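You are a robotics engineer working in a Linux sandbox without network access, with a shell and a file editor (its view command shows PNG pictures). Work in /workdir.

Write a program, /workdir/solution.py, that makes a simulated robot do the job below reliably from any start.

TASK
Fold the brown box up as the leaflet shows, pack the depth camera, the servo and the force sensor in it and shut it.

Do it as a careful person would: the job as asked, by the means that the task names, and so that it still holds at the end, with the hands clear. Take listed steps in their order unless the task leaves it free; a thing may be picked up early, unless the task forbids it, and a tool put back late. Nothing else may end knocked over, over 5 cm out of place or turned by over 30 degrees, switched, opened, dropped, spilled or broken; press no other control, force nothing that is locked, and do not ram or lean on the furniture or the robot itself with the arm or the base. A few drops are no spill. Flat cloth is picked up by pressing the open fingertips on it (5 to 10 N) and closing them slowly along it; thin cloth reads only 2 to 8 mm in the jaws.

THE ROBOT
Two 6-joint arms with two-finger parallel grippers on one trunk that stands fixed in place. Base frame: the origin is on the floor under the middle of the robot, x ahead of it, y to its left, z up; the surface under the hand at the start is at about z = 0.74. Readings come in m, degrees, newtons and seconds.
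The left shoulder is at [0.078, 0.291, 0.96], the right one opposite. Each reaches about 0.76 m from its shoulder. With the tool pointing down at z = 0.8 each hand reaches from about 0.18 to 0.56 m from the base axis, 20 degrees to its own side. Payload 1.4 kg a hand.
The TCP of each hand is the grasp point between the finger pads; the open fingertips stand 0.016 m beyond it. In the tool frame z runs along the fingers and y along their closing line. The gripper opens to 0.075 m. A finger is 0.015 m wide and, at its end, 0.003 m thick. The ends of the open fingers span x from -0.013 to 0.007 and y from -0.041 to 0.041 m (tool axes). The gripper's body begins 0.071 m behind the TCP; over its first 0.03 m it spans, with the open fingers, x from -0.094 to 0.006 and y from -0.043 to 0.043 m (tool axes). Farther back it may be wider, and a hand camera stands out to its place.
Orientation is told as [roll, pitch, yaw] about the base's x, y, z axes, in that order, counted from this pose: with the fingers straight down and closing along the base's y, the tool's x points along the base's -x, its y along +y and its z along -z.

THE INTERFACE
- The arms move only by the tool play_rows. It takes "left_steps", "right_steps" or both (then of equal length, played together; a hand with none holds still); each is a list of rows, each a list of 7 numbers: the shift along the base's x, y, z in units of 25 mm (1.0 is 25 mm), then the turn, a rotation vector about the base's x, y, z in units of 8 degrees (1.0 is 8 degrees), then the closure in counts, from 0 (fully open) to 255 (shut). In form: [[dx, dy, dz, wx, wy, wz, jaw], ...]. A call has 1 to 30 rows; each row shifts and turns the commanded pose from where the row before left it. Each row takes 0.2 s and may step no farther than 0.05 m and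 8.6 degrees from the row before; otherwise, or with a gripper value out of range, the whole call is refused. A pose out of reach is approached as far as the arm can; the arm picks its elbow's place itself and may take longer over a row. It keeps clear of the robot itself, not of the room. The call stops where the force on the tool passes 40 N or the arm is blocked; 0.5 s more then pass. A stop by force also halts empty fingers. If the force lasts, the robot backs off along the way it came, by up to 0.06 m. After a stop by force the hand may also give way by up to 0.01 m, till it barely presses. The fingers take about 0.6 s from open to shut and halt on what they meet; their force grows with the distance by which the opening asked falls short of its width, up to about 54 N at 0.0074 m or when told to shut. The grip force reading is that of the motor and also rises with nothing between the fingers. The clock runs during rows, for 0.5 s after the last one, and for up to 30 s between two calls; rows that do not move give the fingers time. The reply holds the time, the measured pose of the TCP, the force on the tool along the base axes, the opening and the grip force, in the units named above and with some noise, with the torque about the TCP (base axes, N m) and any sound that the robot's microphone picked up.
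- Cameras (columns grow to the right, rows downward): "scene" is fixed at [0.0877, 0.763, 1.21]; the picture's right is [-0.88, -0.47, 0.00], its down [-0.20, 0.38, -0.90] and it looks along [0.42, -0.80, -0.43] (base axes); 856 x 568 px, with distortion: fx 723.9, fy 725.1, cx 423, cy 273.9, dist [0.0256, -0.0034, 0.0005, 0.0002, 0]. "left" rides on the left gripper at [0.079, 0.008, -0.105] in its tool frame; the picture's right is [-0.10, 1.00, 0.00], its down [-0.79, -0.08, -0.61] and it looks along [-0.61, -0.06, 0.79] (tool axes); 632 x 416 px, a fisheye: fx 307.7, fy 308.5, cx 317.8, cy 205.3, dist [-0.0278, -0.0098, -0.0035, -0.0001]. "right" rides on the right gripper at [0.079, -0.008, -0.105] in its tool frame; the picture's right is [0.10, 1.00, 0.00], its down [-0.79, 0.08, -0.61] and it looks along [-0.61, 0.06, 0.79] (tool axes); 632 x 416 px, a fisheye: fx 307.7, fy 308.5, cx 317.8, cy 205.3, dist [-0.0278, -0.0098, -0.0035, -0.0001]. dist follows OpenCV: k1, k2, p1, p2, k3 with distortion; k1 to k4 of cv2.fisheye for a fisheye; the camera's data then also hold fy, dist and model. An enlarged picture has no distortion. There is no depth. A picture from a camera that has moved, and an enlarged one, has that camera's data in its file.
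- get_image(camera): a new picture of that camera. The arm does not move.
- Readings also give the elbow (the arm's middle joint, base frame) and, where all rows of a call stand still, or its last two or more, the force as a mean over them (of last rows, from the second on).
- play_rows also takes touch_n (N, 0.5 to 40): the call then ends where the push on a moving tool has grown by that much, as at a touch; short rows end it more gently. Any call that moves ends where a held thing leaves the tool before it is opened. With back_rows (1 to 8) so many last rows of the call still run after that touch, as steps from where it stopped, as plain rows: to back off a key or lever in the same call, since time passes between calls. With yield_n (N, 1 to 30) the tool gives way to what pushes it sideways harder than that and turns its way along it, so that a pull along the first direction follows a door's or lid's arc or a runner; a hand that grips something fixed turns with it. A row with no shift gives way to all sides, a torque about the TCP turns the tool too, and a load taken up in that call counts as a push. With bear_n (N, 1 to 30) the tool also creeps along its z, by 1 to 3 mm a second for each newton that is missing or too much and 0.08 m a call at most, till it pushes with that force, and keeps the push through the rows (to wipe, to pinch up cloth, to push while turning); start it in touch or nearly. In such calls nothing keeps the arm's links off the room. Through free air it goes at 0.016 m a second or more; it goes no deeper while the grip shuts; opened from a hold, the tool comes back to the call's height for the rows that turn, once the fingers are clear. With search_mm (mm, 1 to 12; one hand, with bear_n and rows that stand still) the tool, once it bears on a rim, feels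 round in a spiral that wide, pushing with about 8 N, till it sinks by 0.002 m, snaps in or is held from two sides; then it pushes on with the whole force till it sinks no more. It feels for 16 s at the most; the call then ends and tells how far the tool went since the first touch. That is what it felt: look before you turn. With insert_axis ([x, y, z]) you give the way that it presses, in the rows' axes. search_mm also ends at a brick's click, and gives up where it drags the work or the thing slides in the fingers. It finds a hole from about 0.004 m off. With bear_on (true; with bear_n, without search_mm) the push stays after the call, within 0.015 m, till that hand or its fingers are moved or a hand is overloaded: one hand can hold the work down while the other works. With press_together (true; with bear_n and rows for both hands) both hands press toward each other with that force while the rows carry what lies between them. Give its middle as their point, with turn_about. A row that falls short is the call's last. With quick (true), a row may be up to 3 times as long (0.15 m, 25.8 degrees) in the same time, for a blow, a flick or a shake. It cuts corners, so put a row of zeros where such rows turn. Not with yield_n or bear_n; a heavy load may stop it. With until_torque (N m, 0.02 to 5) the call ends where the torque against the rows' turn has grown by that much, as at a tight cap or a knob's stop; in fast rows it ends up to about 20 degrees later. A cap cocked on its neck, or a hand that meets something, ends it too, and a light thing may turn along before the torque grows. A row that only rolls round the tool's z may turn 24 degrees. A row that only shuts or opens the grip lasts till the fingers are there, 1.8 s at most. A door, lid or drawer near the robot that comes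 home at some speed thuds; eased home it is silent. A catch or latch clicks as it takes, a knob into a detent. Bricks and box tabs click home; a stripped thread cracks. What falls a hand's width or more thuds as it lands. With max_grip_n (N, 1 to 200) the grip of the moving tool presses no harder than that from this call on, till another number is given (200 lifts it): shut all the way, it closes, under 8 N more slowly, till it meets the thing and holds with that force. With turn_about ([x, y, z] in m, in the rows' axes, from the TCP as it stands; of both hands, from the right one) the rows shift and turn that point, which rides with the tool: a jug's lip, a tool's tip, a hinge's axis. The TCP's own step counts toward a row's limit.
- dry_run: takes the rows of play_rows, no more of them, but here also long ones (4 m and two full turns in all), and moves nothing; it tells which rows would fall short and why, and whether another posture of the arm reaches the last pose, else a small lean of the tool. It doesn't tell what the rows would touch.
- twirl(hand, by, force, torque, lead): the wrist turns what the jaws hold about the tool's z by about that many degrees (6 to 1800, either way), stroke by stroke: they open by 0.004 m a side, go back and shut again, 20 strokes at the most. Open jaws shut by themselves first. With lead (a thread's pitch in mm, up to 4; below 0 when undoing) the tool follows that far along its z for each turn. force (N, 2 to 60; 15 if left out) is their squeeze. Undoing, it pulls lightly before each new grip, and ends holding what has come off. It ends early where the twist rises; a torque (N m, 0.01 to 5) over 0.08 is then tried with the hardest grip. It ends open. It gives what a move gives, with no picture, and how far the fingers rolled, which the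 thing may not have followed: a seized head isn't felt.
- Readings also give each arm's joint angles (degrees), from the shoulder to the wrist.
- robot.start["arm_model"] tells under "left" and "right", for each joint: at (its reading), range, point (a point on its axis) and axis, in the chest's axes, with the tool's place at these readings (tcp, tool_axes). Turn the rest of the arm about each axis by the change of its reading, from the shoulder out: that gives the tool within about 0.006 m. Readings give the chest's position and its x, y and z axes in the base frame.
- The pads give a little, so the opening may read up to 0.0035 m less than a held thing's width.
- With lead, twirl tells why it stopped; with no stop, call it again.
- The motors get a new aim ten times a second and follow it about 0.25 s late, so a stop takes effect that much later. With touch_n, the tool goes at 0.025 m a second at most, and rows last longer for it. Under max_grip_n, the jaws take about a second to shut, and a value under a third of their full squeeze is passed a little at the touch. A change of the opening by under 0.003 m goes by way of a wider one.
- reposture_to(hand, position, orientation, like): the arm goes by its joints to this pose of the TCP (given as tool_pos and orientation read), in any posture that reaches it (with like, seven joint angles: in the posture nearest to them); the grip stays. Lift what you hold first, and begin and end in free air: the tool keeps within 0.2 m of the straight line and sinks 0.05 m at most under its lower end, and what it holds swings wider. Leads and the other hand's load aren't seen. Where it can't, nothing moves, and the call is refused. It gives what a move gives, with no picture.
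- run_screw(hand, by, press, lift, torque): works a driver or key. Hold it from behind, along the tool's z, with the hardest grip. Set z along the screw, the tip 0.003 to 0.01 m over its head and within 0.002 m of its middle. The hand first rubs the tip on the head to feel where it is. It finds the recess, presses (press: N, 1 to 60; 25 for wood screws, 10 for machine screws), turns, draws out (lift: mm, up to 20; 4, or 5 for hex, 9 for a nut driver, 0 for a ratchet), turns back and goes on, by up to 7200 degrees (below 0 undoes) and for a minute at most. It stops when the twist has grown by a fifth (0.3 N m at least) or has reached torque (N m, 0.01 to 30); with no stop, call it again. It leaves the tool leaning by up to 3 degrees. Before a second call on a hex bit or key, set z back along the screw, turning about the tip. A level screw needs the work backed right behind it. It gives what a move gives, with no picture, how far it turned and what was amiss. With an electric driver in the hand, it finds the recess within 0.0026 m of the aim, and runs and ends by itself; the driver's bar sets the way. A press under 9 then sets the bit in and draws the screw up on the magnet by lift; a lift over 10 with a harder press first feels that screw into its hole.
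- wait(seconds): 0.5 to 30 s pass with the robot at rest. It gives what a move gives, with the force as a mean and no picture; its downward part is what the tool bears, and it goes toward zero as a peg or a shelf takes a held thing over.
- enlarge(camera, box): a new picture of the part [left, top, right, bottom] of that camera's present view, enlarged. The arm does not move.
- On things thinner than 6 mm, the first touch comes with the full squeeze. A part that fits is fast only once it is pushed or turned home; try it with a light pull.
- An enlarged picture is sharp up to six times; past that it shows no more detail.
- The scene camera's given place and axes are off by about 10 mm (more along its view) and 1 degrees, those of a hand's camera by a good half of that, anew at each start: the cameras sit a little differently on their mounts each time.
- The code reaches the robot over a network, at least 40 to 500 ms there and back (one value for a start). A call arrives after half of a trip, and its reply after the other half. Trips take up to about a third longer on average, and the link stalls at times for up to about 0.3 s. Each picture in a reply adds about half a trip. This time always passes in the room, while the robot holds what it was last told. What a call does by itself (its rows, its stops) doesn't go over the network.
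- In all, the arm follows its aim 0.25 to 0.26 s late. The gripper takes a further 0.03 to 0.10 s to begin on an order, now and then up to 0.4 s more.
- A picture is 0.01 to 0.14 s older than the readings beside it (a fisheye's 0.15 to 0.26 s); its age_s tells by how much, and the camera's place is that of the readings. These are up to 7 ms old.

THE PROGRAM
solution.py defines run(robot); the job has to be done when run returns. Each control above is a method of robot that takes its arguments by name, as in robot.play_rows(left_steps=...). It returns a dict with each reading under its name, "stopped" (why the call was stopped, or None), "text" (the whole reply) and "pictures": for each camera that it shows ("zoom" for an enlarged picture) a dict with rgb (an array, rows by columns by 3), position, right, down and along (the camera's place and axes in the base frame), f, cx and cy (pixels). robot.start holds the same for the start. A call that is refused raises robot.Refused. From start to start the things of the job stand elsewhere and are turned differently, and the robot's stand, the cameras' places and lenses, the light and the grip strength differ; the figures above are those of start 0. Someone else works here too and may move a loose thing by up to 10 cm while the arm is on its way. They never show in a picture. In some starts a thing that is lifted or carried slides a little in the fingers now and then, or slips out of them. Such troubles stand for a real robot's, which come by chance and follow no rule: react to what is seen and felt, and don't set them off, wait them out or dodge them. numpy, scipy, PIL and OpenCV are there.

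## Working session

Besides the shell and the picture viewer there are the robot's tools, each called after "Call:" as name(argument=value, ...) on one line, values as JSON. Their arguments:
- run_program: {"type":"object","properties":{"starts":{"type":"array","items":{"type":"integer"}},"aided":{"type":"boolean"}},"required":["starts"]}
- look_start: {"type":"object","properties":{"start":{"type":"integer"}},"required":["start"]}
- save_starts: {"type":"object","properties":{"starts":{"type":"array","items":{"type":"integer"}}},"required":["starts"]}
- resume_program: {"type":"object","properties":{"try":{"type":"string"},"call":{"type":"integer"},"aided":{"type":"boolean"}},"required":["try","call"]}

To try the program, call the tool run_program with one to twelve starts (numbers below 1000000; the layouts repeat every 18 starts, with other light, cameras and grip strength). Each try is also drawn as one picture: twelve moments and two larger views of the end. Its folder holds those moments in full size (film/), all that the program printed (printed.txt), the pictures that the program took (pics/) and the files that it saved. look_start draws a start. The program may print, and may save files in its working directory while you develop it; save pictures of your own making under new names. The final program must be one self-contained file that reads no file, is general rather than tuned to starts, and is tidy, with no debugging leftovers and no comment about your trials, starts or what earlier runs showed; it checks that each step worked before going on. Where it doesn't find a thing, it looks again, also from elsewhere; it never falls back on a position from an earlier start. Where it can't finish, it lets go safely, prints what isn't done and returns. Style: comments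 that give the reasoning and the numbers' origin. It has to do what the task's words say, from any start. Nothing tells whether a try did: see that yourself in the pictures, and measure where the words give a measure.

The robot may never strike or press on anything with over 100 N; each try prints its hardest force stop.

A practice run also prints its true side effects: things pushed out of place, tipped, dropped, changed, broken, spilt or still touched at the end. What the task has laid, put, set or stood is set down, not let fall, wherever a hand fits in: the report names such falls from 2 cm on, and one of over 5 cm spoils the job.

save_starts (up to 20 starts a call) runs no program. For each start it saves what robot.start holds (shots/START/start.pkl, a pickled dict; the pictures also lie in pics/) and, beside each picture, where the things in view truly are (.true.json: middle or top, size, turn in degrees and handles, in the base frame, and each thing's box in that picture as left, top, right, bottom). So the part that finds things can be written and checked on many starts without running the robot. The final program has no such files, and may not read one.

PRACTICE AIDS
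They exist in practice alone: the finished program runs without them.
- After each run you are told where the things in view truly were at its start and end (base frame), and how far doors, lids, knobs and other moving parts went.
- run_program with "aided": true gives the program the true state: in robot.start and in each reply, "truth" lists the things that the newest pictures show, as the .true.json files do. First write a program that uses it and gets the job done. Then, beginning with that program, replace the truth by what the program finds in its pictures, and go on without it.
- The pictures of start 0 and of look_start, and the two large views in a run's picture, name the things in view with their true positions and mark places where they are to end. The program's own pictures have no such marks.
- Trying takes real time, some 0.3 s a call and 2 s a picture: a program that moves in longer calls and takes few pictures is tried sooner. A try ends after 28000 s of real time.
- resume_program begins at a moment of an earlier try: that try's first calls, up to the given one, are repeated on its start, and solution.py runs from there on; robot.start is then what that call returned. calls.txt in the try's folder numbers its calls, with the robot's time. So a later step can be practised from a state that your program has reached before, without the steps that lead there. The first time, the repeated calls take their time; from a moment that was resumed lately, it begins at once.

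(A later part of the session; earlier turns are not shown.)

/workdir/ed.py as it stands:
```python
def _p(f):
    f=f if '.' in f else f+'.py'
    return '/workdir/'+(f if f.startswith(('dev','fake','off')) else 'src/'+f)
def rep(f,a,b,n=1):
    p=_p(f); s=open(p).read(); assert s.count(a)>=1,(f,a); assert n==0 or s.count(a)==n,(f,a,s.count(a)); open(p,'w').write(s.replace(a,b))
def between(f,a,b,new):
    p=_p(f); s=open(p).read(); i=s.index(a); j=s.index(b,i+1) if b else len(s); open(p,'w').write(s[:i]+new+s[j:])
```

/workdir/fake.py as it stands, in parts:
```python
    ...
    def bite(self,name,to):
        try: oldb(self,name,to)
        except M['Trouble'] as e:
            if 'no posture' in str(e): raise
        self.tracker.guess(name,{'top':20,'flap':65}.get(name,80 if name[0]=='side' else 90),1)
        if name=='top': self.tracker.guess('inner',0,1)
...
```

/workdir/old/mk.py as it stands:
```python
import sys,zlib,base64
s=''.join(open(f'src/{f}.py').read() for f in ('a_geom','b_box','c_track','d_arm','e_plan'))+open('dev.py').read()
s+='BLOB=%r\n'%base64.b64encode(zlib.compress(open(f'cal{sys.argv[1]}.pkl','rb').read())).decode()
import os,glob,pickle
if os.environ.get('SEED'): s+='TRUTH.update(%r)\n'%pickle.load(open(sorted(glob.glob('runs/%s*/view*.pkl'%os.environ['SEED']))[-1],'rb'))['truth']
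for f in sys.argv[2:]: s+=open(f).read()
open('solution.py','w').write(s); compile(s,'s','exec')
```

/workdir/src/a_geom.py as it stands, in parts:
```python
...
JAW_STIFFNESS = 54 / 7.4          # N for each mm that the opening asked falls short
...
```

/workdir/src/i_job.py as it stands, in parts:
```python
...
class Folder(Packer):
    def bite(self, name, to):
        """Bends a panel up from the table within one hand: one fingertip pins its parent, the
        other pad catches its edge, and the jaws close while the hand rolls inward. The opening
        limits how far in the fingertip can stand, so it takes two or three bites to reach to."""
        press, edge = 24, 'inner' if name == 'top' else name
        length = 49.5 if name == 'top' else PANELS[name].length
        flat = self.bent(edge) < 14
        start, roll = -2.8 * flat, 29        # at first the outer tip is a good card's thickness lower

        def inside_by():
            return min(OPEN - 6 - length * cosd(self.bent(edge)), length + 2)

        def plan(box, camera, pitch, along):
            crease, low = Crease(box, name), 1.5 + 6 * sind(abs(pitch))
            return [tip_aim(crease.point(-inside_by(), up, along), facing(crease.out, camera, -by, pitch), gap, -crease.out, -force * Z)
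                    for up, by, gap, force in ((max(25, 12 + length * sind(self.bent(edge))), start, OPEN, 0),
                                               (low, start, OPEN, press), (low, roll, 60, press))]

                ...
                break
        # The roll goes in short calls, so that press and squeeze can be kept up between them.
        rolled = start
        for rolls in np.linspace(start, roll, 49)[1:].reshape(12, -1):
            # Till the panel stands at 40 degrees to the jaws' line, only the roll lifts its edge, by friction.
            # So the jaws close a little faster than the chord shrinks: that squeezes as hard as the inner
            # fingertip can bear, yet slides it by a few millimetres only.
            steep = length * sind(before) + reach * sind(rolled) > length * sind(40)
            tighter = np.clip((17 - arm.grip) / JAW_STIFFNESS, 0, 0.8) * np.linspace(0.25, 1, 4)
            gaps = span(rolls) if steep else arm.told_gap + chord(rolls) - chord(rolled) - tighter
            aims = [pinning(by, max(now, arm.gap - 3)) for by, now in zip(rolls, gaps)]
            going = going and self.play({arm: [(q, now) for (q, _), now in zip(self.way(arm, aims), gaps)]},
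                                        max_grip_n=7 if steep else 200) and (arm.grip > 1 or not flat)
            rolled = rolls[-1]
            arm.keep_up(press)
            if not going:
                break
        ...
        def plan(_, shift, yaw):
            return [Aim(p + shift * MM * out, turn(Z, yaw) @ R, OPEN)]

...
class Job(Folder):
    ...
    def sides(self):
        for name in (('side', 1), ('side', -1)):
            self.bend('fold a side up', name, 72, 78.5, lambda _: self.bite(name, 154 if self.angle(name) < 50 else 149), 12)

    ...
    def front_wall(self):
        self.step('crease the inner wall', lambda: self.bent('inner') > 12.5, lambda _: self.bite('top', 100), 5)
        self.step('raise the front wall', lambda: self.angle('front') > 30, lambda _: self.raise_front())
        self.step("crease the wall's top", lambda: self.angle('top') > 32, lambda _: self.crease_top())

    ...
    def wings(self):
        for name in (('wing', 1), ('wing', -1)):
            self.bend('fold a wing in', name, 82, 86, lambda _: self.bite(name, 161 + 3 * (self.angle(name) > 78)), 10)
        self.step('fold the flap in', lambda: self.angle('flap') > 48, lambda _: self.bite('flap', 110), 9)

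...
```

```bash
cd /workdir && cat dev.py mk.py sm bt lg; ls runs | tail -30
```

```text
# ======== development helpers (not part of the final program)
import pickle,zlib,base64,sys,time,traceback
LOG=open('log.txt','w'); TRUTH={}; DEV=dict(clock=0,n=0,job=None)
NAMES={'front wall':'front','wall top':'top','inner wall':'inner','back wall':'back','lid':'lid','lid flap':'flap'}
for _s,_n in ((1,'right'),(-1,'left')):
    for _a,_b in (('side','side'),('front ear','front ear'),('back ear','back ear'),('lid wing','wing')): NAMES[_n+' '+_a]=(_b,_s)
def _r(x):
    if isinstance(x,(float,np.floating)): return '%g'%round(float(x),1)
    if isinstance(x,(tuple,list,np.ndarray)): return '['+' '.join(_r(y) for y in x)+']'
    return getattr(x,'name',None) or ('f' if callable(x) else str(x))
def log(*a): print('%4d'%DEV['clock'],*[_r(x) for x in a],file=LOG,flush=True)
def tag(n): return n[:2] if isinstance(n,str) else ''.join(w[0] for w in n[0].split())+'+-'[n[1]<0]
def wrap(cls,name):
    def deco(f):
        old=getattr(cls,name); setattr(cls,name,lambda self,*a,**k:f(old,self,*a,**k))
    return deco
def true_angles(): return ' '.join('%s=%.0f'%(tag(n),TRUTH[k]['now']) for k,n in NAMES.items() if k in TRUTH and abs(TRUTH[k]['now']-TRUTH[k].get('was',0))>1.5)
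@wrap(Rig,'take')
def _(old,self,reply):
    for t in TRUTH.values(): t['old']=1; t['was']=t.get('now')
    for t in reply.get('truth',[]):
        k=t['name'].replace('brown box ',''); TRUTH[k]=dict(t,old=0,was=TRUTH.get(k,{}).get('now',0))
    if 'clock' not in reply: return reply
    DEV['clock']=reply['clock']; DEV['reply']=reply
    extra=[l[:200] for l in reply.get('text','').split('\n') if l and not l.startswith(('left_','right_','clock','chest','stops so far','stopped in','left joints allow','right joints allow','picture'))]
    if reply.get('stopped') or (extra and not reply.get('pictures')): log('TEXT',reply.get('stopped'),extra)
    return old(self,reply)
@wrap(Rig,'play')
def _(old,self,ways,*a,**k):
    r=old(self,ways,*a,**k); f=sys._getframe(2)
    while f.f_code.co_name in('move','jaws','<lambda>','_'): f=f.f_back
    log('   .',f.f_code.co_name,*[x for m in ways for x in (m.name[0],self.box.local(m.tip()).round(),m.force.round(),'g',m.gap,round(m.grip))],true_angles()); return r
@wrap(Arm,'resync')
def _(old,self):
    if hasattr(self,'told_p'): log('  resync',self,sys._getframe(2).f_code.co_name,(self.read_p-self.told_p)*1e3,np.degrees(norm(rotvec(self.read_R@self.told_R.T))))
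    old(self)
@wrap(Rig,'picture')
def _(old,self,arm):
    reply=self.take(self.robot.get_image(camera=arm.name)); P=reply['pictures'][arm.name]; DEV['n']+=1; P['n']=DEV['n']; return P
@wrap(View,'__init__')
def _(old,self,*a): old(self,*a); self.args=a
@wrap(Tracker,'follow')
def _(old,self,*views):
    view=views[-1]; x,cov=self.x.copy(),self.cov.copy(); ok=old(self,*views); y=self.x if ok else view.last[0]; n=view.args[1]['n']; S=Shape(y[self.BOX])
    pickle.dump(dict(args=view.args,more=[v.args for v in views[:-1]],x=x,cov=cov,truth=TRUTH),open('view%03d.pkl'%n,'wb')); s=''
    for k,nm in NAMES.items():
        a=S.angle[PANELS[nm].index]; t=TRUTH.get(k); c=self.crease(nm); off=t and not t['old'] and abs(t['now']-a)>3
        if off or np.sqrt(cov[c,c])>.06 or abs(y[c]-x[c])>.04: s+=' %s=%.0f'%(tag(nm),a)+('/%.0f%s'%(t['now'],'?'*t['old']+'!'*bool(off)) if t else '')
    b=TRUTH.get('brown box'); e=np.r_[(y[self.PLACE][:2]-b['centre'][:2])*1e3,(np.degrees(y[self.PLACE][2])-b['yaw']+180)%360-180].round() if b else ''
    log('  look',n,'LR'[view.eye],','.join('%d/%d'%(v.last[2][v.last[3]].sum(),v.last[3].sum()) for v in views)+('' if ok else ' FAIL'),(y[self.PLACE]*[1e3,1e3,57.3]).round(),e,s); return ok
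@wrap(Map,'find_thing')
def _(old,self,name):
    p=old(self,name); t=TRUTH.get(name)
    if len(self.views)==1: pickle.dump(dict(args=self.views[0].args,x=DEV['job'].tracker.x,cov=DEV['job'].tracker.cov,truth=TRUTH),open('view%03d.pkl'%self.views[0].args[1]['n'],'wb'))
    log('  thing',DEV['n'],name,'%.2f'%self.score,None if p is None else (p*[1e3,1e3,57.3]).round(),'' if p is None or not t else np.r_[(p[:2]-t['centre'][:2])*1e3,(np.degrees(p[2])-t['yaw']+90)%180-90].round()); return p
@wrap(Worker,'choose')
def _(old,self,plan,*a,**k):
    t=time.process_time(); r=old(self,plan,*a,**k); log('  use',plan.__qualname__.split('.')[1],r.arm,r.settings,self.rated,'%.0fs'%(time.process_time()-t)); return r
for _n in 'survey drag set_aside pack bite push_ear square_side raise_front crease_top roll_over latch raise_back shut recover'.split():
    @wrap(Job,_n)
    def _(old,self,*a,**k):
        log(old.__name__.upper(),*a); save(self)
        try: return old(self,*a,**k)
        except Exception as e: log('TROUBLE',old.__name__,repr(e),[f.name for f in traceback.extract_tb(e.__traceback__) if f.name not in('_','<lambda>')][1:]); raise
KEEP='casts leaflet edge things place folding clicks'.split()
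def save(job):
    T=job.tracker; pickle.dump(dict(stage=DEV['stage'],start=DEV['start'],x=T.x,cov=T.cov,fixed=T.fixed,unhidden={e:np.packbits(m>0,axis=1) for e,m in T.unhidden.items()},job={k:getattr(job,k) for k in KEEP if hasattr(job,k)},truth=TRUTH,arms=[(a.told_gap,a.pressing,a.spots) for a in job.arms],clock=DEV['clock']),open('state_%d.pkl'%DEV['clock'],'wb'))
def experiment(job): pass
def run(robot):
    FIRST='lay_out'
    if STATE:
        D=pickle.loads(zlib.decompress(base64.b64decode(STATE[min(STATE,key=lambda c,t=robot.wait(seconds=.5)['clock']:abs(c+1-t))]))); FIRST=D['stage']; job=Job(robot,D['start']); T=job.tracker
        T.x,T.cov,T.unhidden=D['x'],D['cov'],{e:np.float32(m if m.shape[1]>200 else np.unpackbits(m,axis=1)) for e,m in D['unhidden'].items()}; job.__dict__.update(D['job']); T.fixed=D.get('fixed',LATCHED if job.clicks else {}); TRUTH.update(D['truth'])
        job.wait(.5)
        for a,d in zip(job.arms,D['arms']): a.told_gap,a.pressing,a.spots=(*d,None)[:3]; a.resync()
        start=D['start']
    else:
        job=Job(robot,robot.start); start=dict(robot.start,pictures={k:{a:b for a,b in P.items() if a!='rgb'} for k,P in robot.start['pictures'].items()})
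    DEV['job']=job; names='lay_out sides ears front_wall inner_wall wings back_wall contents lid end'.split()
    try:
        DEV.update(stage=FIRST,start=start)
        if experiment(job): return
        for n in names[names.index(FIRST):]:
            T=job.tracker; log('STAGE',n,float(DEV['clock']))
            DEV.update(stage=n,start=start); save(job)
            if n==LAST: break
            getattr(job,n)()
            if n=='lay_out': log('PLACE',job.place*[1e3,1e3,57.3],'edge',job.edge[0]*100,job.edge[1]*1e3)
        if LAST=='end': job.let_go(); job.park(*job.arms); log('DONE')
    except Exception as e: log('EXC',getattr(job,'undone',''),repr(e),['%s:%d'%(f.name,f.lineno) for f in traceback.extract_tb(e.__traceback__) if f.name not in('_','<lambda>')][-4:])
# mk.py final | mk.py [LAST] | mk.py LAST RUN_startN CLOCK [RUN_startN CLOCK ...]  (dev build; stops before stage LAST; resumes from the saved state that fits)
import sys,zlib,base64,glob,pickle,os
s=''.join(open(f).read() for f in sorted(glob.glob('src/*.py'))); a=sys.argv[1:]
if a[:1]!=['final']:
    st={}
    for run,t in zip(a[1::2],a[2::2]):
        raw=open(f'runs/{run}/state_{t}.pkl','rb').read(); c=pickle.loads(raw)['clock']; st[c]=base64.b64encode(zlib.compress(raw)).decode()
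        print(run,'resume call',[l.split()[0] for l in open(f'runs/{run}/calls.txt') if l[0].isdigit() and float(l.split()[1])<=c+.12][-1])
    s+=open('dev.py').read()+'STATE,LAST=%r,%r\n'%(st,a[0] if a else 'end')
    if os.environ.get('X'): s+=open(os.environ['X']).read()
open('solution.py','w').write(s); compile(s,'s','exec')
#!/usr/bin/env python3
# sm RUN : one compact line per action (last look of it), troubles
import sys,glob,re,os
for f in sorted(glob.glob(f'/workdir/runs/{sys.argv[1]}*/log.txt')):
    out=[];cur=None
    for l in open(f):
        w=l.split(); t=w[0]
        if not t.isdigit() or int(t)<int(os.environ.get('FROM',0)): continue
        if w[1] in('TROUBLE','EXC','DONE'): out.append('\n  '+' '.join(w)[:150]+'\n'); cur=None
        elif w[1]=='TEXT':
            m=re.search(r'limit at (\d+) N|click|held thing|out of reach|meet|leant|blocked|thud|touch',l); out.append('<%s %s>'%(t,m.group(0) if m else l[10:90]))
        elif w[1].isupper() and w[1] not in('STAGE','PLACE'): out.append('| '+t+' '+w[1].lower()+''.join(x.strip('[]')[:2] for x in w[2:] if not x.isdigit() or len(x)<3)); out.append(''); cur=len(out)-1
        elif w[1]=='look' and cur is not None:
            a=[x for x in w[3:] if '=' in x and (x.endswith('!') or abs(float(re.split('[=/]',x)[1]))>4 or x[:2] in('s+','s-'))]
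            def big(x):
                k,v=re.split('[=/]',x)[:2]; ch=abs(float(v)-last.get(k,0))>2.5; last[k]=float(v); return ch or x.endswith('!')
            if 'last' not in dir() or last.get('f')!=f: last={'f':f}
            a=[x for x in a if big(x)]
            if a: out[cur]=' '.join(a)
    print('==',f.split('/')[-2],' '.join(x for x in out if x))
#!/usr/bin/env python3
# bt RUN [from to]: one line per bite: gap/grip/fx,fy,fz/angle per call
import sys,glob,re
lo,hi=(int(sys.argv[2]),int(sys.argv[3])) if len(sys.argv)>3 else (0,1e9)
for f in sorted(glob.glob(f'/workdir/runs/{sys.argv[1]}/log.txt')):
    print('==',f.split('/')[-2]); o=None; n=0
    for l in open(f):
        w=l.split()
        if not w[0].isdigit(): continue
        if w[1].isupper() and w[1]!='TEXT':
            if o: print(o)
            o=' '.join(w[:4]) if w[1]=='BITE' and lo<=int(w[0])<=hi else None
        elif o and 'use bite' in l: o+=' '+w[3][0]+' '.join(w[4:7])+':'
        elif o and '. bite' in l:
            m=re.search(r'\] \[(.*?)\] g (\S+) (\S+) ?(.*)',l); F=m.group(1).split(); a=re.findall(r'=(-?\d+)',m.group(4))
            o+=' %.0f/%s'%(float(m.group(2)),m.group(3))+('(%s)'%F[2] if abs(float(F[2])-24)>4 else '')+('>'+a[0] if a else '')
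        elif o and w[1]=='TEXT': o+=' STOP'
    if o: print(o)
#!/bin/bash
# lg RUN [lines] [width]   (V=1 shows play lines; FROM=clock)
for f in /workdir/runs/$1*/log.txt; do echo "== $f" | sed 's/.*runs.//'; awk -v a=${FROM:-0} -v b=${TO:-99999} '$1>=a && $1<=b' $f | if [ -n "$V" ]; then cat; else grep -v '   \.'; fi | cut -c1-${3:-170} | head -${2:-45}; done
062_start11
062_start12
062_start15
062_start16
062_start17
062_start20
062_start22
062_start23
062_start3
062_start8
063_start0
064_start17
fk_0
fk_1
fk_10
fk_11
fk_12
fk_13
fk_14
fk_15
fk_16
fk_17
fk_2
fk_3
fk_4
fk_5
fk_6
fk_7
fk_8
fk_9
```

```bash
cd /workdir; ./bt '06[34]*'; ./sm 063; ./sm 064
```

```text
== 063_start0
182 BITE [side 1] l[-1 0 0]: 69/11(19) 69/8>25 68/12>30 65/6>34 63/8>39 62/4>42 60/7>47 59/7>50 57/6>54 54/5>56 52/4>59 51/5>62 48/7>64 74/0(-3)>35
227 BITE [side 1] l[-1 0 0]: 68/4>37 66/1>42 64/0>47 62/0>53 60/0>58 42/0>83 31/1>102 29/5>112 26/3>120 26/0 23/0>130 20/2>135 18/6>137 18/5 75/0(-3)>81
284 BITE [side -1] l[-1 0 -45]: 66/7 64/15 64/14>2 64/16>6 63/20>11 63/18>15 63/16>19 62/14>23 58/0>6 75/0(-3)
324 BITE [side -1] l[-1 0 -45]: 66/11 64/12 60/10 60/9>10 59/15>13 59/13>17 57/10>21 57/9>25 56/14>28 51/0>9 75/0(-3)
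367 BITE [side -1] l[-1 0 -45]: 65/3 62/11 60/9 60/8 60/14>15 59/12>19 56/7>22 56/14>26 55/12>30 52/6>32 51/8>35 50/8>37 47/4 46/7>41 45/6>43 75/0(-2)>21
413 BITE [side -1] l[1 0 -45]: 69/8 69/14>24 68/13>29 66/13>33 65/11>37 61/1>31 58/0>20 56/0 55/0 53/0 51/0 48/0 46/0 75/0(-2)
468 BITE [side -1] l[1 0 -45]: 70/9 69/13>24 68/13>29 65/8>33 65/5>37 63/8>42 61/6>45 59/6>49 57/5>52 55/4>54 54/4>58 51/2 48/5 75/0(-1)>32
516 BITE [side -1] l[1 0 -45]: 68/3>37 66/2>43 64/0>49 62/1>54 60/0>60 33/2>99 30/2>106 29/1>109 27/3>120 25/0>127 22/4>135 20/0>132 20/0>127 18/1 75/0(-2)>80
== 064_start17
262 BITE [side 1] l[-1 0 45]: 67/1 66/8 66/12>27 63/12>33 63/7>37 61/10>41 60/8>46 57/3>50 55/8>53 54/6>57 52/5>60 49/4>62 47/6>65 46/4>68 75/0(-2)>37
321 BITE [side 1] l[-1 0 45]: 68/1 66/4>41 63/0>46 61/0>51 59/1>58 36/1(19)>90 33/0>98 31/2>105 33/0>102 28/4>116 25/2>125 23/1>134 20/7>136 19/6>-4 19/6 75/0(-3)>82
388 BITE [side -1] l[-1 -10 -45]: 66/10 63/7 60/9 60/9>2 60/14>6 59/13>10 59/12>15 57/13>18 56/12>22 55/11>24 54/10>28 52/9>30 47/0>12 75/0(-1)
446 BITE [side -1]
542 BITE [side -1] l[-1 0 -45]: 64/0 62/6 60/8 60/7 59/14>18 58/13>22 57/11>26 54/6>28 54/4>32 53/11>35 50/7>38 49/9>40 44/0>18 75/0(-3)
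607 BITE [side -1] l[-1 0 -45]: 69/7 68/4>22 68/14 66/12>26 65/8>30 65/11>35 59/0>18 57/0 56/0 54/0 51/0 50/0 47/0 75/0(-2)
665 BITE [side -1] l[-1 0 -45]: 69/9 69/13>23 68/14>28 67/13>32 64/1>36 63/4>28 60/0>17 58/0 57/0 55/0 53/0 50/0 48/0 75/0(-3)
721 BITE [side -1] l[-1 0 -45]: 69/9 68/7>21 68/12>26 67/8>30 66/11>35 63/5>39 62/6>42 60/6>46 58/7>49 57/6>53 54/1 52/2>48 48/0>27 75/0(-1)
779 BITE [side -1] l[1 10 -45]: 69/5 68/8>31 66/6>36 65/11>28 62/10>30 60/10>34 59/8>36 57/8>39 56/5>42 54/8>46 53/6>48 45/8>42 45/7>44 75/0(-2)>27
848 BITE [side -1] l[1 10 -45]: 69/8 68/11>31 67/11>37 65/9>41 62/9>46 59/2>42 58/8>39 58/7>41 53/9>44 53/7>46 STOP 47/0(7)>33 75/0(-3)
902 BITE [side -1] l[1 10 -45]: 68/0 66/10 65/5>33 64/12>39 61/10>43 60/3>48 58/4>53 55/6>57 54/5>61 53/3>65 51/3>70 48/4>77 32/0>100 17/2>124 17/2 75/0(-2)>74
973 BITE [side -1] l[1 0 -45]: 60/1 56/2 49/0>86 49/0>89 48/0>92 48/0>96 46/0>101 44/0>105 42/0>113 40/0>120 37/0>127 34/0>134 32/1>136 30/4>139 30/3 75/0(-3)>83
== 063_start0 | 182 bitesi1 s+=33/35 fe+=4/0! be+=3/0! | 227 bitesi1 s+=80/81 | 284 bitesi-1 s-=6/6 | 324 bitesi-1 s+=77/81! s-=9/9 | 367 bitesi-1 s+=76/81! s-=21/21 | 413 bitesi-1 s+=77/81! | 468 bitesi-1 s+=78/81! s-=33/32 be-=-5/0! | 516 bitesi-1 s+=77/80! s-=79/80
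== 064_start17 | 262 bitesi1 s+=36/37 | 321 bitesi1 s+=80/82 | 388 bitesi-1 s+=78/81! s-=13/12 | 446 bitesi-1 
  446 TROUBLE bite OutOfReach('no posture reaches the work') [alone choose]
 | 446 recover s+=82/81 s-=9/12? | 485 drag | 542 bitesi-1 s-=18/18 | 607 bitesi-1 | 665 bitesi-1 s+=77/81! | 721 bitesi-1 s+=77/81! s-=27/27 | 779 bitesi-1 s+=77/81! | 848 bitesi-1 <888 limit at 40 N> | 902 bitesi-1 s-=73/74 | 973 bitesi-1 s-=82/83
```

```bash
cd /workdir && cat src/f_plan.py src/h_carry.py
```

```text
# ---------------------------------------------------------------- choosing postures
def hand_distance(p, R, gap, points):
    """About how far (mm) points are from a hand. Its shape is taken from pictures of it."""
    x, y, z = ((points - p) @ R).T / MM
    back = TIP / MM - z                                  # counted from the fingertips
    beside = np.abs(y) - gap / 2                         # counted from the pads
    thick = np.interp(back, [0, 35, 52, 66], [3.5, 12, 22, 33])
    finger = np.max([-back, back - 88, x - 6, (-6 - back - x) * 0.7, -88 - x, -beside, (beside - thick) * 0.9], 0)
    rail = np.max([80 - back, back - 108, x - 6, -94 - x, np.abs(y) - 46], 0)
    motor = np.max([100 - back, back - 230, np.hypot(x + 46, y) - 32], 0)
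    camera = np.max([np.abs(back - 148) - 17, x - 104, -40 - x, np.abs(y) - 20], 0)
    return np.min([finger, rail, motor, camera], 0)


def hand_corners(p, R, gap):
    """The corners of a hand that can come lowest, other than the fingertips."""
    corners = [(x, s * y, 16 - back) for s in (1, -1) for x, y, back in (
        (6, gap / 2 + 33, 66), (-85, gap / 2 + 33, 66), (-50, gap / 2 + 15, 45), (104, 20, 148), (90, 20, 131))]
    return p + np.array(corners) * MM @ R.T


def facing(closing, camera=1, roll=0.0, pitch=0.0):
    """Tool axes: fingers down and closing along the level way closing, the camera to its left
    (1) or right (-1). pitch leans the hand toward its camera, roll then leans it toward closing."""
    x = camera * cross(Z, closing)
    R = np.transpose([x, cross(-Z, x), -Z])
    return turn(cross(Z, closing), roll) @ turn(cross(Z, x), pitch) @ R


def home_joints(arm, aim):
    """A first guess of the joint angles for an aim."""
    reach = aim.p - 0.17 * aim.R[:, 2] - 0.044 * aim.R[:, 0] - arm.chain.point[0]
    heading = np.arctan2(reach[1], reach[0])
    x = rot(-Z * heading) @ aim.R[:, 0]
    return np.array([-heading, 0.7, 1.1, 1.0, 1.57, np.arctan2(-x[1], -x[0] - 0.5 * x[2])])


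def arm_balls(arm, q):
    """Balls (middles, radii) that hold a hand, its camera and its forearm."""
    p, R, _, joints = arm.chain.forward(q)
    hand = np.array([(0, 8, 10), (-15, 35, 39), (-44, 90, 56), (-44, 150, 60), (88, 148, 22)]) * MM
    middles = [p + R @ [x, 0, TIP - back] for x, back, _ in hand] + [joints[4]]
    middles += [joints[3] + (joints[2] - joints[3]) * part for part in (0, 0.3, 0.6, 1)]
    return np.array(middles), np.r_[hand[:, 2], 0.058, 0.072, 0.05, 0.06, 0.06]


def apart(balls, others):
    return (norm(balls[0][:, None] - others[0]) - balls[1][:, None] - others[1]).min(initial=1) / MM


def off_trunk(p, R):
    """By how much (mm) the wrist and the camera keep out of the space that the robot guards round its trunk."""
    wrist, camera = p + R @ [-0.044, 0, -0.169], p + R @ [0.088, 0, -0.132]
    return min(wrist[0] - np.interp(wrist[2], [0.96, 1], [0.25, 0.19]), camera[0] - 0.16) / MM


def box_points(shape, skip=()):
    use = ~np.isin(EDGE_PANEL, [PANELS[name].index for name in skip if name in PANELS])
    return np.einsum('nij,nj->ni', shape.R[EDGE_PANEL[use]], EDGE_AT[use]) + shape.t[EDGE_PANEL[use]]


def thing_points(name, place):
    """Points round the top of a thing that lies at place (x, y, yaw)."""
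    long, wide = THINGS[name][0]
    rim = ring(long) if long == wide else np.clip(ring(60), [-long * MM, -wide * MM], [long * MM, wide * MM])
    return np.c_[rim, np.full(len(rim), 0.02)] @ rot(Z * place[2]).T + [*place[:2], TABLE]


class Crease:
    """Axes at a panel's crease, fixed to its parent: out from the crease, along it, and up."""

    def __init__(self, shape, name):
        panel = PANELS[name]
        R, t = shape.R[panel.parent.index], shape.t[panel.parent.index]
        self.at, self.out, self.up = R @ panel.at + t, R @ panel.out, R[:, 2]
        self.axis = R @ panel.axis
        self.angle, self.length = shape.angle[panel.index], panel.length

    def point(self, out, up, along=0.0):
        return self.at + (out * self.out + up * self.up + along * self.axis) * MM


def sind(degrees):
    return np.sin(np.radians(degrees))


def cosd(degrees):
    return np.cos(np.radians(degrees))


def loose_joints(arm, aim, near=None):
    """Joint angles for a pose in passing: where it is out of reach, the hand leans toward the arm's foot."""
    tip = aim.p + aim.R[:, 2] * TIP
    about = unit(cross(Z, arm.chain.point[0] - tip))
    for lean in range(0, 70, 5):
        R = turn(about, lean) @ aim.R
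        eased = Aim(tip - R[:, 2] * TIP, R, aim.gap)
        q = arm.joints(eased, home_joints(arm, eased) if near is None else near)
        if q is not None and q[2] > 0.6 and q[3] < arm.chain.range[3, 1] - 0.04:
            return np.clip(q, *(arm.chain.range + [0.03, -0.03]).T)
    raise OutOfReach(f'the {arm.name} arm cannot reach its place')


def joint_line(stops, gap):
    """A way straight through postures, in steps of 7 degrees at the most."""
    way = []
    for a, b in zip(stops, stops[1:]):
        way += [(q, gap) for q in np.linspace(a, b, int(np.abs(b - a).max() / 0.12) + 2)[1:]]
    return way


def leaning(arm, point, yaw, lean):
    """Tool axes for a hand over point: turned by yaw from its easiest bearing, and leaning toward its arm's foot."""
    home = unit((arm.chain.point[0] - point) * [1, 1, 0])
    return turn(cross(Z, home), lean) @ turn(Z, yaw) @ facing(cross(home, Z))


NO_BALLS = np.zeros((0, 3)), np.zeros(0)


class Action:
    """A plan with the arm and the settings that were chosen for it."""

    def __init__(self, arm, plan, settings, postures):
        self.arm, self.plan, self.settings, self.postures = arm, plan, settings, postures

    def aims(self, box):
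        return self.plan(box, *self.settings)

    def balls(self):
        middles, radii = zip(*[arm_balls(self.arm, q) for q in self.postures])
        return np.vstack(middles), np.hstack(radii)


# ---------------------------------------------------------------- moving the things and the blank
def laid(points, place):
    """2-D points of the flat blank, or of a thing, when it lies at place (x, y, yaw)."""
    return points[:, :2] @ rot(Z * place[2])[:2, :2].T + place[:2]


class Packer(Worker):
    GRIP = 30          # N: ample for things of 0.1 kg, and gentle on them

    def work_place(self):
        """Where the blank is best worked on: straight across the robot, where both arms reach all
        its creases, as far as the table's edge and the leaflet allow."""
        now = self.tracker.x[Tracker.PLACE]
        ideal = np.array([0.41, -0.07 * np.sign(np.cos(now[2])), np.rint(now[2] / np.pi) * np.pi])
        borne = np.array(mirrored([(92, -120), (92, 69), (87, 242)])) * MM       # what is pressed on
        foot = self.leaflet[self.leaflet[:, 2] < TABLE + 0.01, :2]

        def cost(off):
            room = norm(laid(RIM_AT, ideal + off)[:, None] - foot).min(initial=1) / MM
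            return (((off / [0.03, 0.06, 0.25]) ** 2).sum() + max(0, 30 - room) / 3
                    + max(0, 12 - self.on_table(laid(borne, ideal + off)).min()) / 3)

        return ideal + min(np.mgrid[-0.05:0.11:17j, -0.14:0.14:15j, -0.8:0.8:21j].reshape(3, -1).T, key=cost)

    def drag_way(self):
        """The blank's places on its way to the work place. It is drawn off the leaflet before it turns."""
        now, part = self.tracker.x[Tracker.PLACE], np.linspace(0, 1, 9)[:, None]
        return now + (self.place - now) * part ** [0.7 if self.place[0] < now[0] else 1.3, 1, 1.2]

    def off_place(self):
        """How far (mm) the box's ends are from where they are to be."""
        ends = np.array([(0, -0.1), (0, 0.2)])
        return norm(laid(ends, self.place) - laid(ends, self.tracker.x[Tracker.PLACE])).max() / MM

    def drag(self):
        """Slides the box to its work place under the fingertips of both hands, which grip the
        card about three times as well as the card grips the table."""
        press, box, ways = 15, self.box, {}
        spots = np.array([(0, -95 if self.angle('front') < 5 else 0), (0, 180)]) * MM
        places = self.drag_way()
        for arm, spot in zip(self.roles(), spots):
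            path = np.array([[*laid(spot[None], place)[0], box.t[0][2] + CARD * MM] for place in places])
            turns = np.degrees(places[:, 2] - places[4, 2])

            def plan(_, yaw, lean):
                return [tip_aim(at, turn(Z, by) @ leaning(arm, path[4], yaw, lean), 0) for at, by in zip(path, turns)]

            options = [(0.1 * abs(lean - 15) + 0.02 * abs(yaw), arm, (yaw, lean))
                       for yaw in (0, 45, -45, 90, -90) for lean in (0, 15, 25, 35)]
            ways[arm] = self.choose(plan, options).aims(box)
        self.park(self.roles()[0])
        for arm in self.roles()[::-1]:
            self.travel(arm, ways[arm][0].moved(Z * 0.05))
        self.look(arm)
        if norm(self.box.t[0] - box.t[0]) > 0.015:
            return
        for arm, aims in ways.items():
            arm.pressing = True
            self.bear(arm, aims[0].pushing(-press * Z))
        # The hands are soft sideways: each is told a pull, which grows as long as it lags.
        pulls, starts = {arm: 0.45 * press for arm in ways}, {arm: arm.tip() for arm in ways}
        for k in np.minimum(range(1, len(places) + 2), len(places) - 1):
            ahead = {arm: unit(aims[k].at - aims[k - 1].at) for arm, aims in ways.items()}
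            self.play({arm: self.way(arm, [arm.bearing(aims[k].pushing(pulls[arm] * ahead[arm] - press * Z))])
                       for arm, aims in ways.items()}, step=8)
            for arm, aims in ways.items():
                lag = (aims[k].at - aims[0].at - arm.tip() + starts[arm]) @ ahead[arm] / MM + 4
                pulls[arm] = np.clip(pulls[arm] + 0.15 * lag, 0, 0.85 * press)
                arm.keep_up(press)
        self.play({arm: [(arm.q, 0)] + self.way(arm, [Aim(*arm.pose(), 0).moved(Z * 0.06)]) for arm in ways}, step=15)
        for arm in ways:
            arm.pressing = False
            self.look(arm)

    def roles(self):
        """The arm on the side of the front wall, and the one on the side of the lid."""
        return self.arms if self.box.R[0][1, 1] < 0 else self.arms[::-1]

    def in_the_way(self, name, at):
        """Whether a thing at a point would be swept by the blank, or hinder the fingers round it."""
        room = np.array([norm(laid(EDGE_AT, place) - at[:2]).min() for place in self.drag_way()]) / MM - THINGS[name][0][0]
        return room[-1] < 35 or room[1:].min() < min(15, room[0]) or inside(
            laid(np.array(mirrored([(90, -160), (90, 270)])) * MM, self.place), at[:2])

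    def set_aside(self, name):
        """Puts a thing on the nearest free spot that is within easy reach."""
        at = self.things[name]
        others = np.vstack([self.leaflet[:, :2]] + [place[:2] for other, place in self.things.items() if other != name])
        foot, spots = self.arms[int(at[1] < 0)].chain.point[0][:2], []
        for spot in sorted(np.mgrid[0.28:0.55:0.02, -0.5:0.51:0.02].reshape(2, -1).T, key=lambda spot: norm(spot - at[:2])):
            if (len(spots) < 3 and norm(spot - foot) < 0.44 and self.on_table(spot) > 60
                    and norm(others - spot).min(initial=1) > 0.095
                    and not any(self.in_the_way(name, spot + off) for off in ring(15)[::12])):
                spots.append(spot)
        turns = np.radians([0, 40, -40, 80, -80])
        self.carry(name, [(abs(by), lambda box, spot=spot, by=by: np.r_[spot, box.t[0][2], self.things[name][2] + by])
                          for spot in spots for by in turns])

    def pack(self, name):
        """The camera lies along the back wall, the other two side by side before it: that leaves
        room for the fingers round each, and for the wings and the flap along the walls."""
        box = self.box
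        if name == 'depth camera':
            u, v = 0, 33
        else:
            across = {other: box.local(np.r_[place[:2], TABLE])[0] for other, place in self.things.items()}
            mate = ({'servo', 'force sensor'} - {name}).pop()
            u, v = np.copysign(39, -across[mate] if self.packed(mate) else across[name] - across.get(mate, 0)), -13
        turns = np.radians(range(0, 360, 45 if name == 'force sensor' else 180))
        try:
            self.carry(name, [(0, lambda box, by=by: np.r_[box.point('base', [u, v, CARD]), box.state[5] + by]) for by in turns])
        except OutOfReach:
            self.set_aside(name)

    def packed(self, name):
        """Whether a thing was last seen inside the walls, clear of the wings' and the flap's way."""
        return name in self.things and (np.abs(self.box.local(thing_points(name, self.things[name]))[:, :2] - [0, 2]) < [80, 56]).all()

    def see_thing(self, view, name, near):
        """Notes where a view shows a thing, sought within 14 cm of a point."""
        place = Map(self.tracker, [view], near[:2], (0.14, 0.14), 2 * MM).find_thing(name)
        if place is None:
            self.things.pop(name, None)
            raise Trouble(f'the {name} is not where it was expected')
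        self.things[name] = place

    def carry(self, name, goals):
        """Picks a thing up and sets it down at one of goals: (cost, function of the box that gives x, y, z, yaw)."""
        (long, wide), rough = THINGS[name][0], self.things[name]

        def plan(box, yaw, pitch, goal):
            place, to = self.things[name], goal(box)
            own = rough[2] + (place[2] - rough[2] + np.pi / 2) % np.pi - np.pi / 2
            R = facing(rot(Z * own) @ turn(Z, yaw) @ Y, 1, 0, pitch)
            low = (6 + 6 * sind(abs(pitch))) * MM          # the fingertips stay above any card
            take = tip_aim(np.r_[place[:2], box.t[0][2] + low], R, min(OPEN, 2 * wide + 26))
            leave = tip_aim(to[:3] + Z * low, rot(Z * (to[3] - own)) @ R, 2 * wide + 9)
            return [take.slack(OPEN).moved(-R[:, 2] * 0.07), take, leave.moved(Z * 0.055), leave]

        yaws = [(0, yaw) for yaw in range(0, 360, 30)] if long == wide else [
            (0.4 * abs(off), side + off) for side in (0, 180) for off in (0, 15, -15)]
        if name == 'servo':
            yaws += [(cost + 12, yaw + 90) for cost, yaw in yaws]
        arm = self.arms[int(rough[1] < 0)]
        action = self.choose(plan, [(cost + extra + 0.15 * abs(pitch), arm, (yaw, pitch, goal)) for cost, yaw in yaws
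                                    for pitch in (0, 15, 30, 40, 47, -15, -30) for extra, goal in goals], [name])
        self.park(self.other(arm))
        self.travel(arm, action.aims(self.box)[0])
        view = self.view(arm)
        self.see_thing(view, name, rough)
        if norm(self.things[name][:2] - rough[:2]) > 0.025:
            return
        hover, take, over, leave = action.aims(self.box)
        way = self.carry_way(arm, name, take, leave)
        self.settle(arm, hover, 1.5)
        if not self.move(arm, take, step=10, touch_n=15):
            self.move(arm, hover)
            raise Trouble(f'the fingers met something on their way to the {name}')
        self.jaws(arm, 0, max_grip_n=self.GRIP)
        held = 1.2 * wide < arm.gap < 62 and self.play({arm: way}, step=20) and arm.gap > 1.2 * wide
        if held:
            # The box may have been moved meanwhile; if it can't be seen past the thing, it is taken to be where it was.
            self.tracker.loosen()
            self.tracker.follow(self.view(arm))
            over, leave = action.aims(self.box)[2:]
            self.settle(arm, leave.slack(0).moved(Z * (arm.pose()[0][2] - leave.p[2])), 1.5)
            self.move(arm, leave.slack(0).moved(-Z * 2 * MM), step=10, touch_n=12)
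        elif arm.gap > 1.2 * wide:
            self.move(arm, Aim(*arm.pose(), 0).moved(Z * (take.p[2] - arm.pose()[0][2])), step=10, touch_n=12)
        here = Aim(*arm.pose(), min(OPEN, arm.gap + 11))
        self.jaws(arm, here.gap)
        self.play({arm: [(loose_joints(arm, here.moved(Z * up), arm.q), gap)
                         for up, gap in ((0.025, here.gap), (0.05, here.gap), (0.09, OPEN))]}, step=15)
        view = self.view(arm)
        self.tracker.loosen()
        self.tracker.follow(view)
        self.see_thing(view, name, here.p)

    def carry_way(self, arm, name, take, leave):
        """A way for a held thing that stays as low as it can and over the table, in case it
        slips: straight, or round either end of the raised lid."""
        box, points, balls = self.box, self.obstacles([name]), self.other_balls(arm)
        first = arm.joints(take, home_joints(arm, take))
        reach = np.array(THINGS[name][0]) * MM + 0.012
        own = rot(Z * self.things[name][2])
        whole = np.degrees(rotvec(leave.R @ take.R.T)[2])
        # Beside the lid the hand is narrowest with its jaws closing across the box.
        narrow = np.degrees(box.state[5] - np.arctan2(take.R[1, 1], take.R[0, 1]))
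        narrow = (narrow - whole / 2 + 90) % 180 - 90 + whole / 2
        start, end = box.local(take.at)[1], box.local(leave.at)[1]

        def by_way_of(u):
            corners = [np.r_[box.point('base', [u, v, 0])[:2], narrow] for v in (min(start, 200), end) if u]
            corners = [np.r_[take.at[:2], 0], *corners, np.r_[leave.at[:2], whole]]
            stops = [corners[0]] + [stop for a, b in zip(corners, corners[1:])
                                    for stop in np.linspace(a, b, int(norm((b - a) / [0.02, 0.02, 12])) + 2)[1:]]
            q, lifts, aims, cost = first, [], [], 0
            for x, y, by in stops:
                aims.append(tip_aim(np.array([x, y, take.at[2]]), turn(Z, by) @ take.R, leave.gap))
                under = (np.abs((points - aims[-1].at) @ turn(Z, by) @ own)[:, :2] < reach).all(1)
                lift = points[under, 2].max(initial=TABLE + 4 * MM) - TABLE + 0.01
                for lift in np.arange(lift, lift + 0.2, 0.02):
                    q = loose_joints(arm, aims[-1].moved(Z * lift), q)
                    if self.clearance(arm, q, leave.gap, points, balls) > 3:
                        break
                lifts.append(lift)
                cost += 0.02 + lift + 0.3 * (self.on_table(np.array([x, y])) < 15)
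            way = [(first + arm.lead, 0)]
            for k, aim in enumerate(aims):
                way.append((loose_joints(arm, aim.moved(Z * max(lifts[max(0, k - 1):k + 2])), way[-1][0]), 0))
            return cost, way

        ways = []
        for u in (0, 150, -150):
            with suppress(OutOfReach):
                ways.append(by_way_of(u))
        if not ways:
            raise OutOfReach(f'the {name} cannot be carried there')
        return min(ways, key=lambda rated: rated[0])[1]
```

```bash
cd /workdir && for r in "063_start0 195 225" "063_start0 430 466" "064_start17 625 660" "064_start17 290 318"; do set -- $r; V=1 FROM=$2 TO=$3 ./lg $1 22 90 | grep -v 'look\|travel\|settle'; done
```

```text
063_start0/log.txt
 196    . bite l [103 2 -2] [1 -1 19] g 69.2 11 
 198    . bite l [101 1 -0] [-3 -0 21] g 68.6 8 s+=25
 199    . bite l [100 1 1] [-3 -2 26] g 67.7 12 s+=30
 201    . bite l [99 1 3] [-5 -2 26] g 64.9 6 s+=34
 202    . bite l [98 1 4] [-5 -0 24] g 63.2 8 s+=39
 203    . bite l [98 1 5] [-5 -0 24] g 62.4 4 s+=42
 205    . bite l [97 1 7] [-5 -0 23] g 60.5 7 s+=47
 206    . bite l [96 1 8] [-5 -2 23] g 58.8 7 s+=50
 208    . bite l [96 1 9] [-5 -2 24] g 56.8 6 s+=54
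 209    . bite l [96 1 9] [-6 -1 24] g 54.3 5 s+=56
 211    . bite l [96 1 10] [-6 -1 24] g 52.4 4 s+=59
 212    . bite l [95 1 11] [-5 -1 24] g 51.2 5 s+=62
 214    . bite l [95 1 11] [-6 -2 23] g 47.9 7 s+=64
 221    . bite l [109 1 75] [0 -0 -3] g 74.2 0 s+=35
063_start0/log.txt
 430    . bear l [-102 -43 -2] [-3 2 21] g 75 0 
 432    . bite l [-99 -44 -3] [0 0 21] g 69.2 8 
 434    . bite l [-96 -44 -2] [3 -0 24] g 69.2 14 s-=24
 436    . bite l [-94 -44 -1] [5 0 24] g 67.9 13 s-=29
 437    . bite l [-93 -44 0] [6 0 26] g 66.5 13 s-=33
 439    . bite l [-93 -44 1] [6 2 24] g 65.2 11 s-=37
 441    . bite l [-93 -44 2] [6 0 23] g 61.4 1 s-=31
 443    . bite l [-91 -44 3] [6 1 24] g 58.5 0 s-=20
 444    . bite l [-89 -44 3] [6 1 25] g 56.3 0 
 446    . bite l [-88 -43 4] [2 3 25] g 55.3 0 
 447    . bite l [-86 -43 5] [7 2 24] g 52.6 0 
 449    . bite l [-85 -43 5] [2 3 23] g 50.8 0 
 451    . bite l [-84 -43 5] [6 2 24] g 48.5 0 
 453    . bite l [-82 -44 5] [2 2 24] g 46.3 0 
 461    . bite l [-100 -43 64] [1 -1 -2] g 75 0 
064_start17/log.txt
 627    . bite l [-99 -47 -3] [-0 0 21] g 68.7 7 
 629    . bite l [-96 -46 -4] [4 0 24] g 68.1 4 s-=22
 631    . bite l [-94 -46 -3] [3 2 27] g 68.2 14 
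 633    . bite l [-93 -47 -2] [5 2 26] g 66 12 s-=26
 634    . bite l [-93 -47 -0] [5 2 26] g 65.2 8 s-=30
 636    . bite l [-92 -47 2] [4 -0 25] g 64.7 11 s-=35
 639    . bite l [-91 -48 2] [4 1 24] g 59.3 0 s-=18
 640    . bite l [-89 -48 2] [3 1 25] g 57.3 0 
 642    . bite l [-88 -48 4] [4 0 22] g 55.5 0 
 644    . bite l [-86 -48 3] [3 1 25] g 53.5 0 
 646    . bite l [-84 -48 2] [4 1 24] g 51.1 0 
 648    . bite l [-82 -49 1] [1 2 24] g 49.6 0 
 650    . bite l [-80 -49 1] [3 -0 24] g 47.2 0 
 658    . bite l [-96 -49 59] [1 -0 -2] g 75.1 0 
064_start17/log.txt
 291    . bite l [99 -45 4] [-4 1 22] g 61.1 10 s+=41
 293    . bite l [99 -45 6] [-3 0 24] g 59.5 8 s+=46
 295    . bite l [98 -45 7] [-4 -0 24] g 57.1 3 s+=50
 297    . bite l [98 -45 8] [-4 1 24] g 55.4 8 s+=53
 298    . bite l [97 -45 8] [-4 1 25] g 53.5 6 s+=57
 300    . bite l [97 -45 9] [-5 2 23] g 51.7 5 s+=60
 302    . bite l [97 -45 10] [-5 1 25] g 49.2 4 s+=62
 304    . bite l [97 -45 11] [-7 2 22] g 46.7 6 s+=65
 306    . bite l [96 -45 11] [-5 1 24] g 46.1 4 s+=68
 314    . bite l [113 -44 73] [0 0 -2] g 74.7 0 s+=37
```

```bash
cd /workdir && cat > /tmp/e1.py <<'EOF'
from ed import *
rep('i_job', "            tighter = np.clip((17 - arm.grip) / JAW_STIFFNESS, 0, 0.8) * np.linspace(0.25, 1, 4)",
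 "            tighter = np.clip(0.5 + 0.7 * (squeeze - arm.grip) / JAW_STIFFNESS, 0, 0.95) * np.linspace(0.25, 1, 4)")
rep('i_job', "        start, roll = -2.8 * flat, 29 ", "        self.bites = getattr(self, 'bites', int(self.arms[0].q[0] * 1e4)) + 1\n        squeeze = self.squeeze = (13, 10)[self.bites % 2] if flat else (7.5, 10.5)[self.bites % 2]\n        start, roll = -2.8 * flat, 29 ")
rep('i_job', "else 149), 12)", "else 149), 16)")
rep('i_job', "self.bite('top', 100), 5)", "self.bite('top', 100), 8)")
rep('i_job', "> 78)), 10)", "> 78)), 14)")
rep('i_job', "self.bite('flap', 110), 9)", "self.bite('flap', 110), 12)")
rep('dev', "r.arm,r.settings,self.rated,", "r.arm,r.settings+((self.squeeze,) if 'bite' in plan.__qualname__ else ()),self.rated,")
EOF
python3 - < /tmp/e1.py && sed -i "s/' '.join(w\[4:7\])/' '.join(w[4:8])/" bt && python3 mk.py && python3 fake.py 6 | tail -3; python3 mk.py
```

```text
6 clock 698 cpu 23 LIMIT 0 TRUNK 0 aside 0
```

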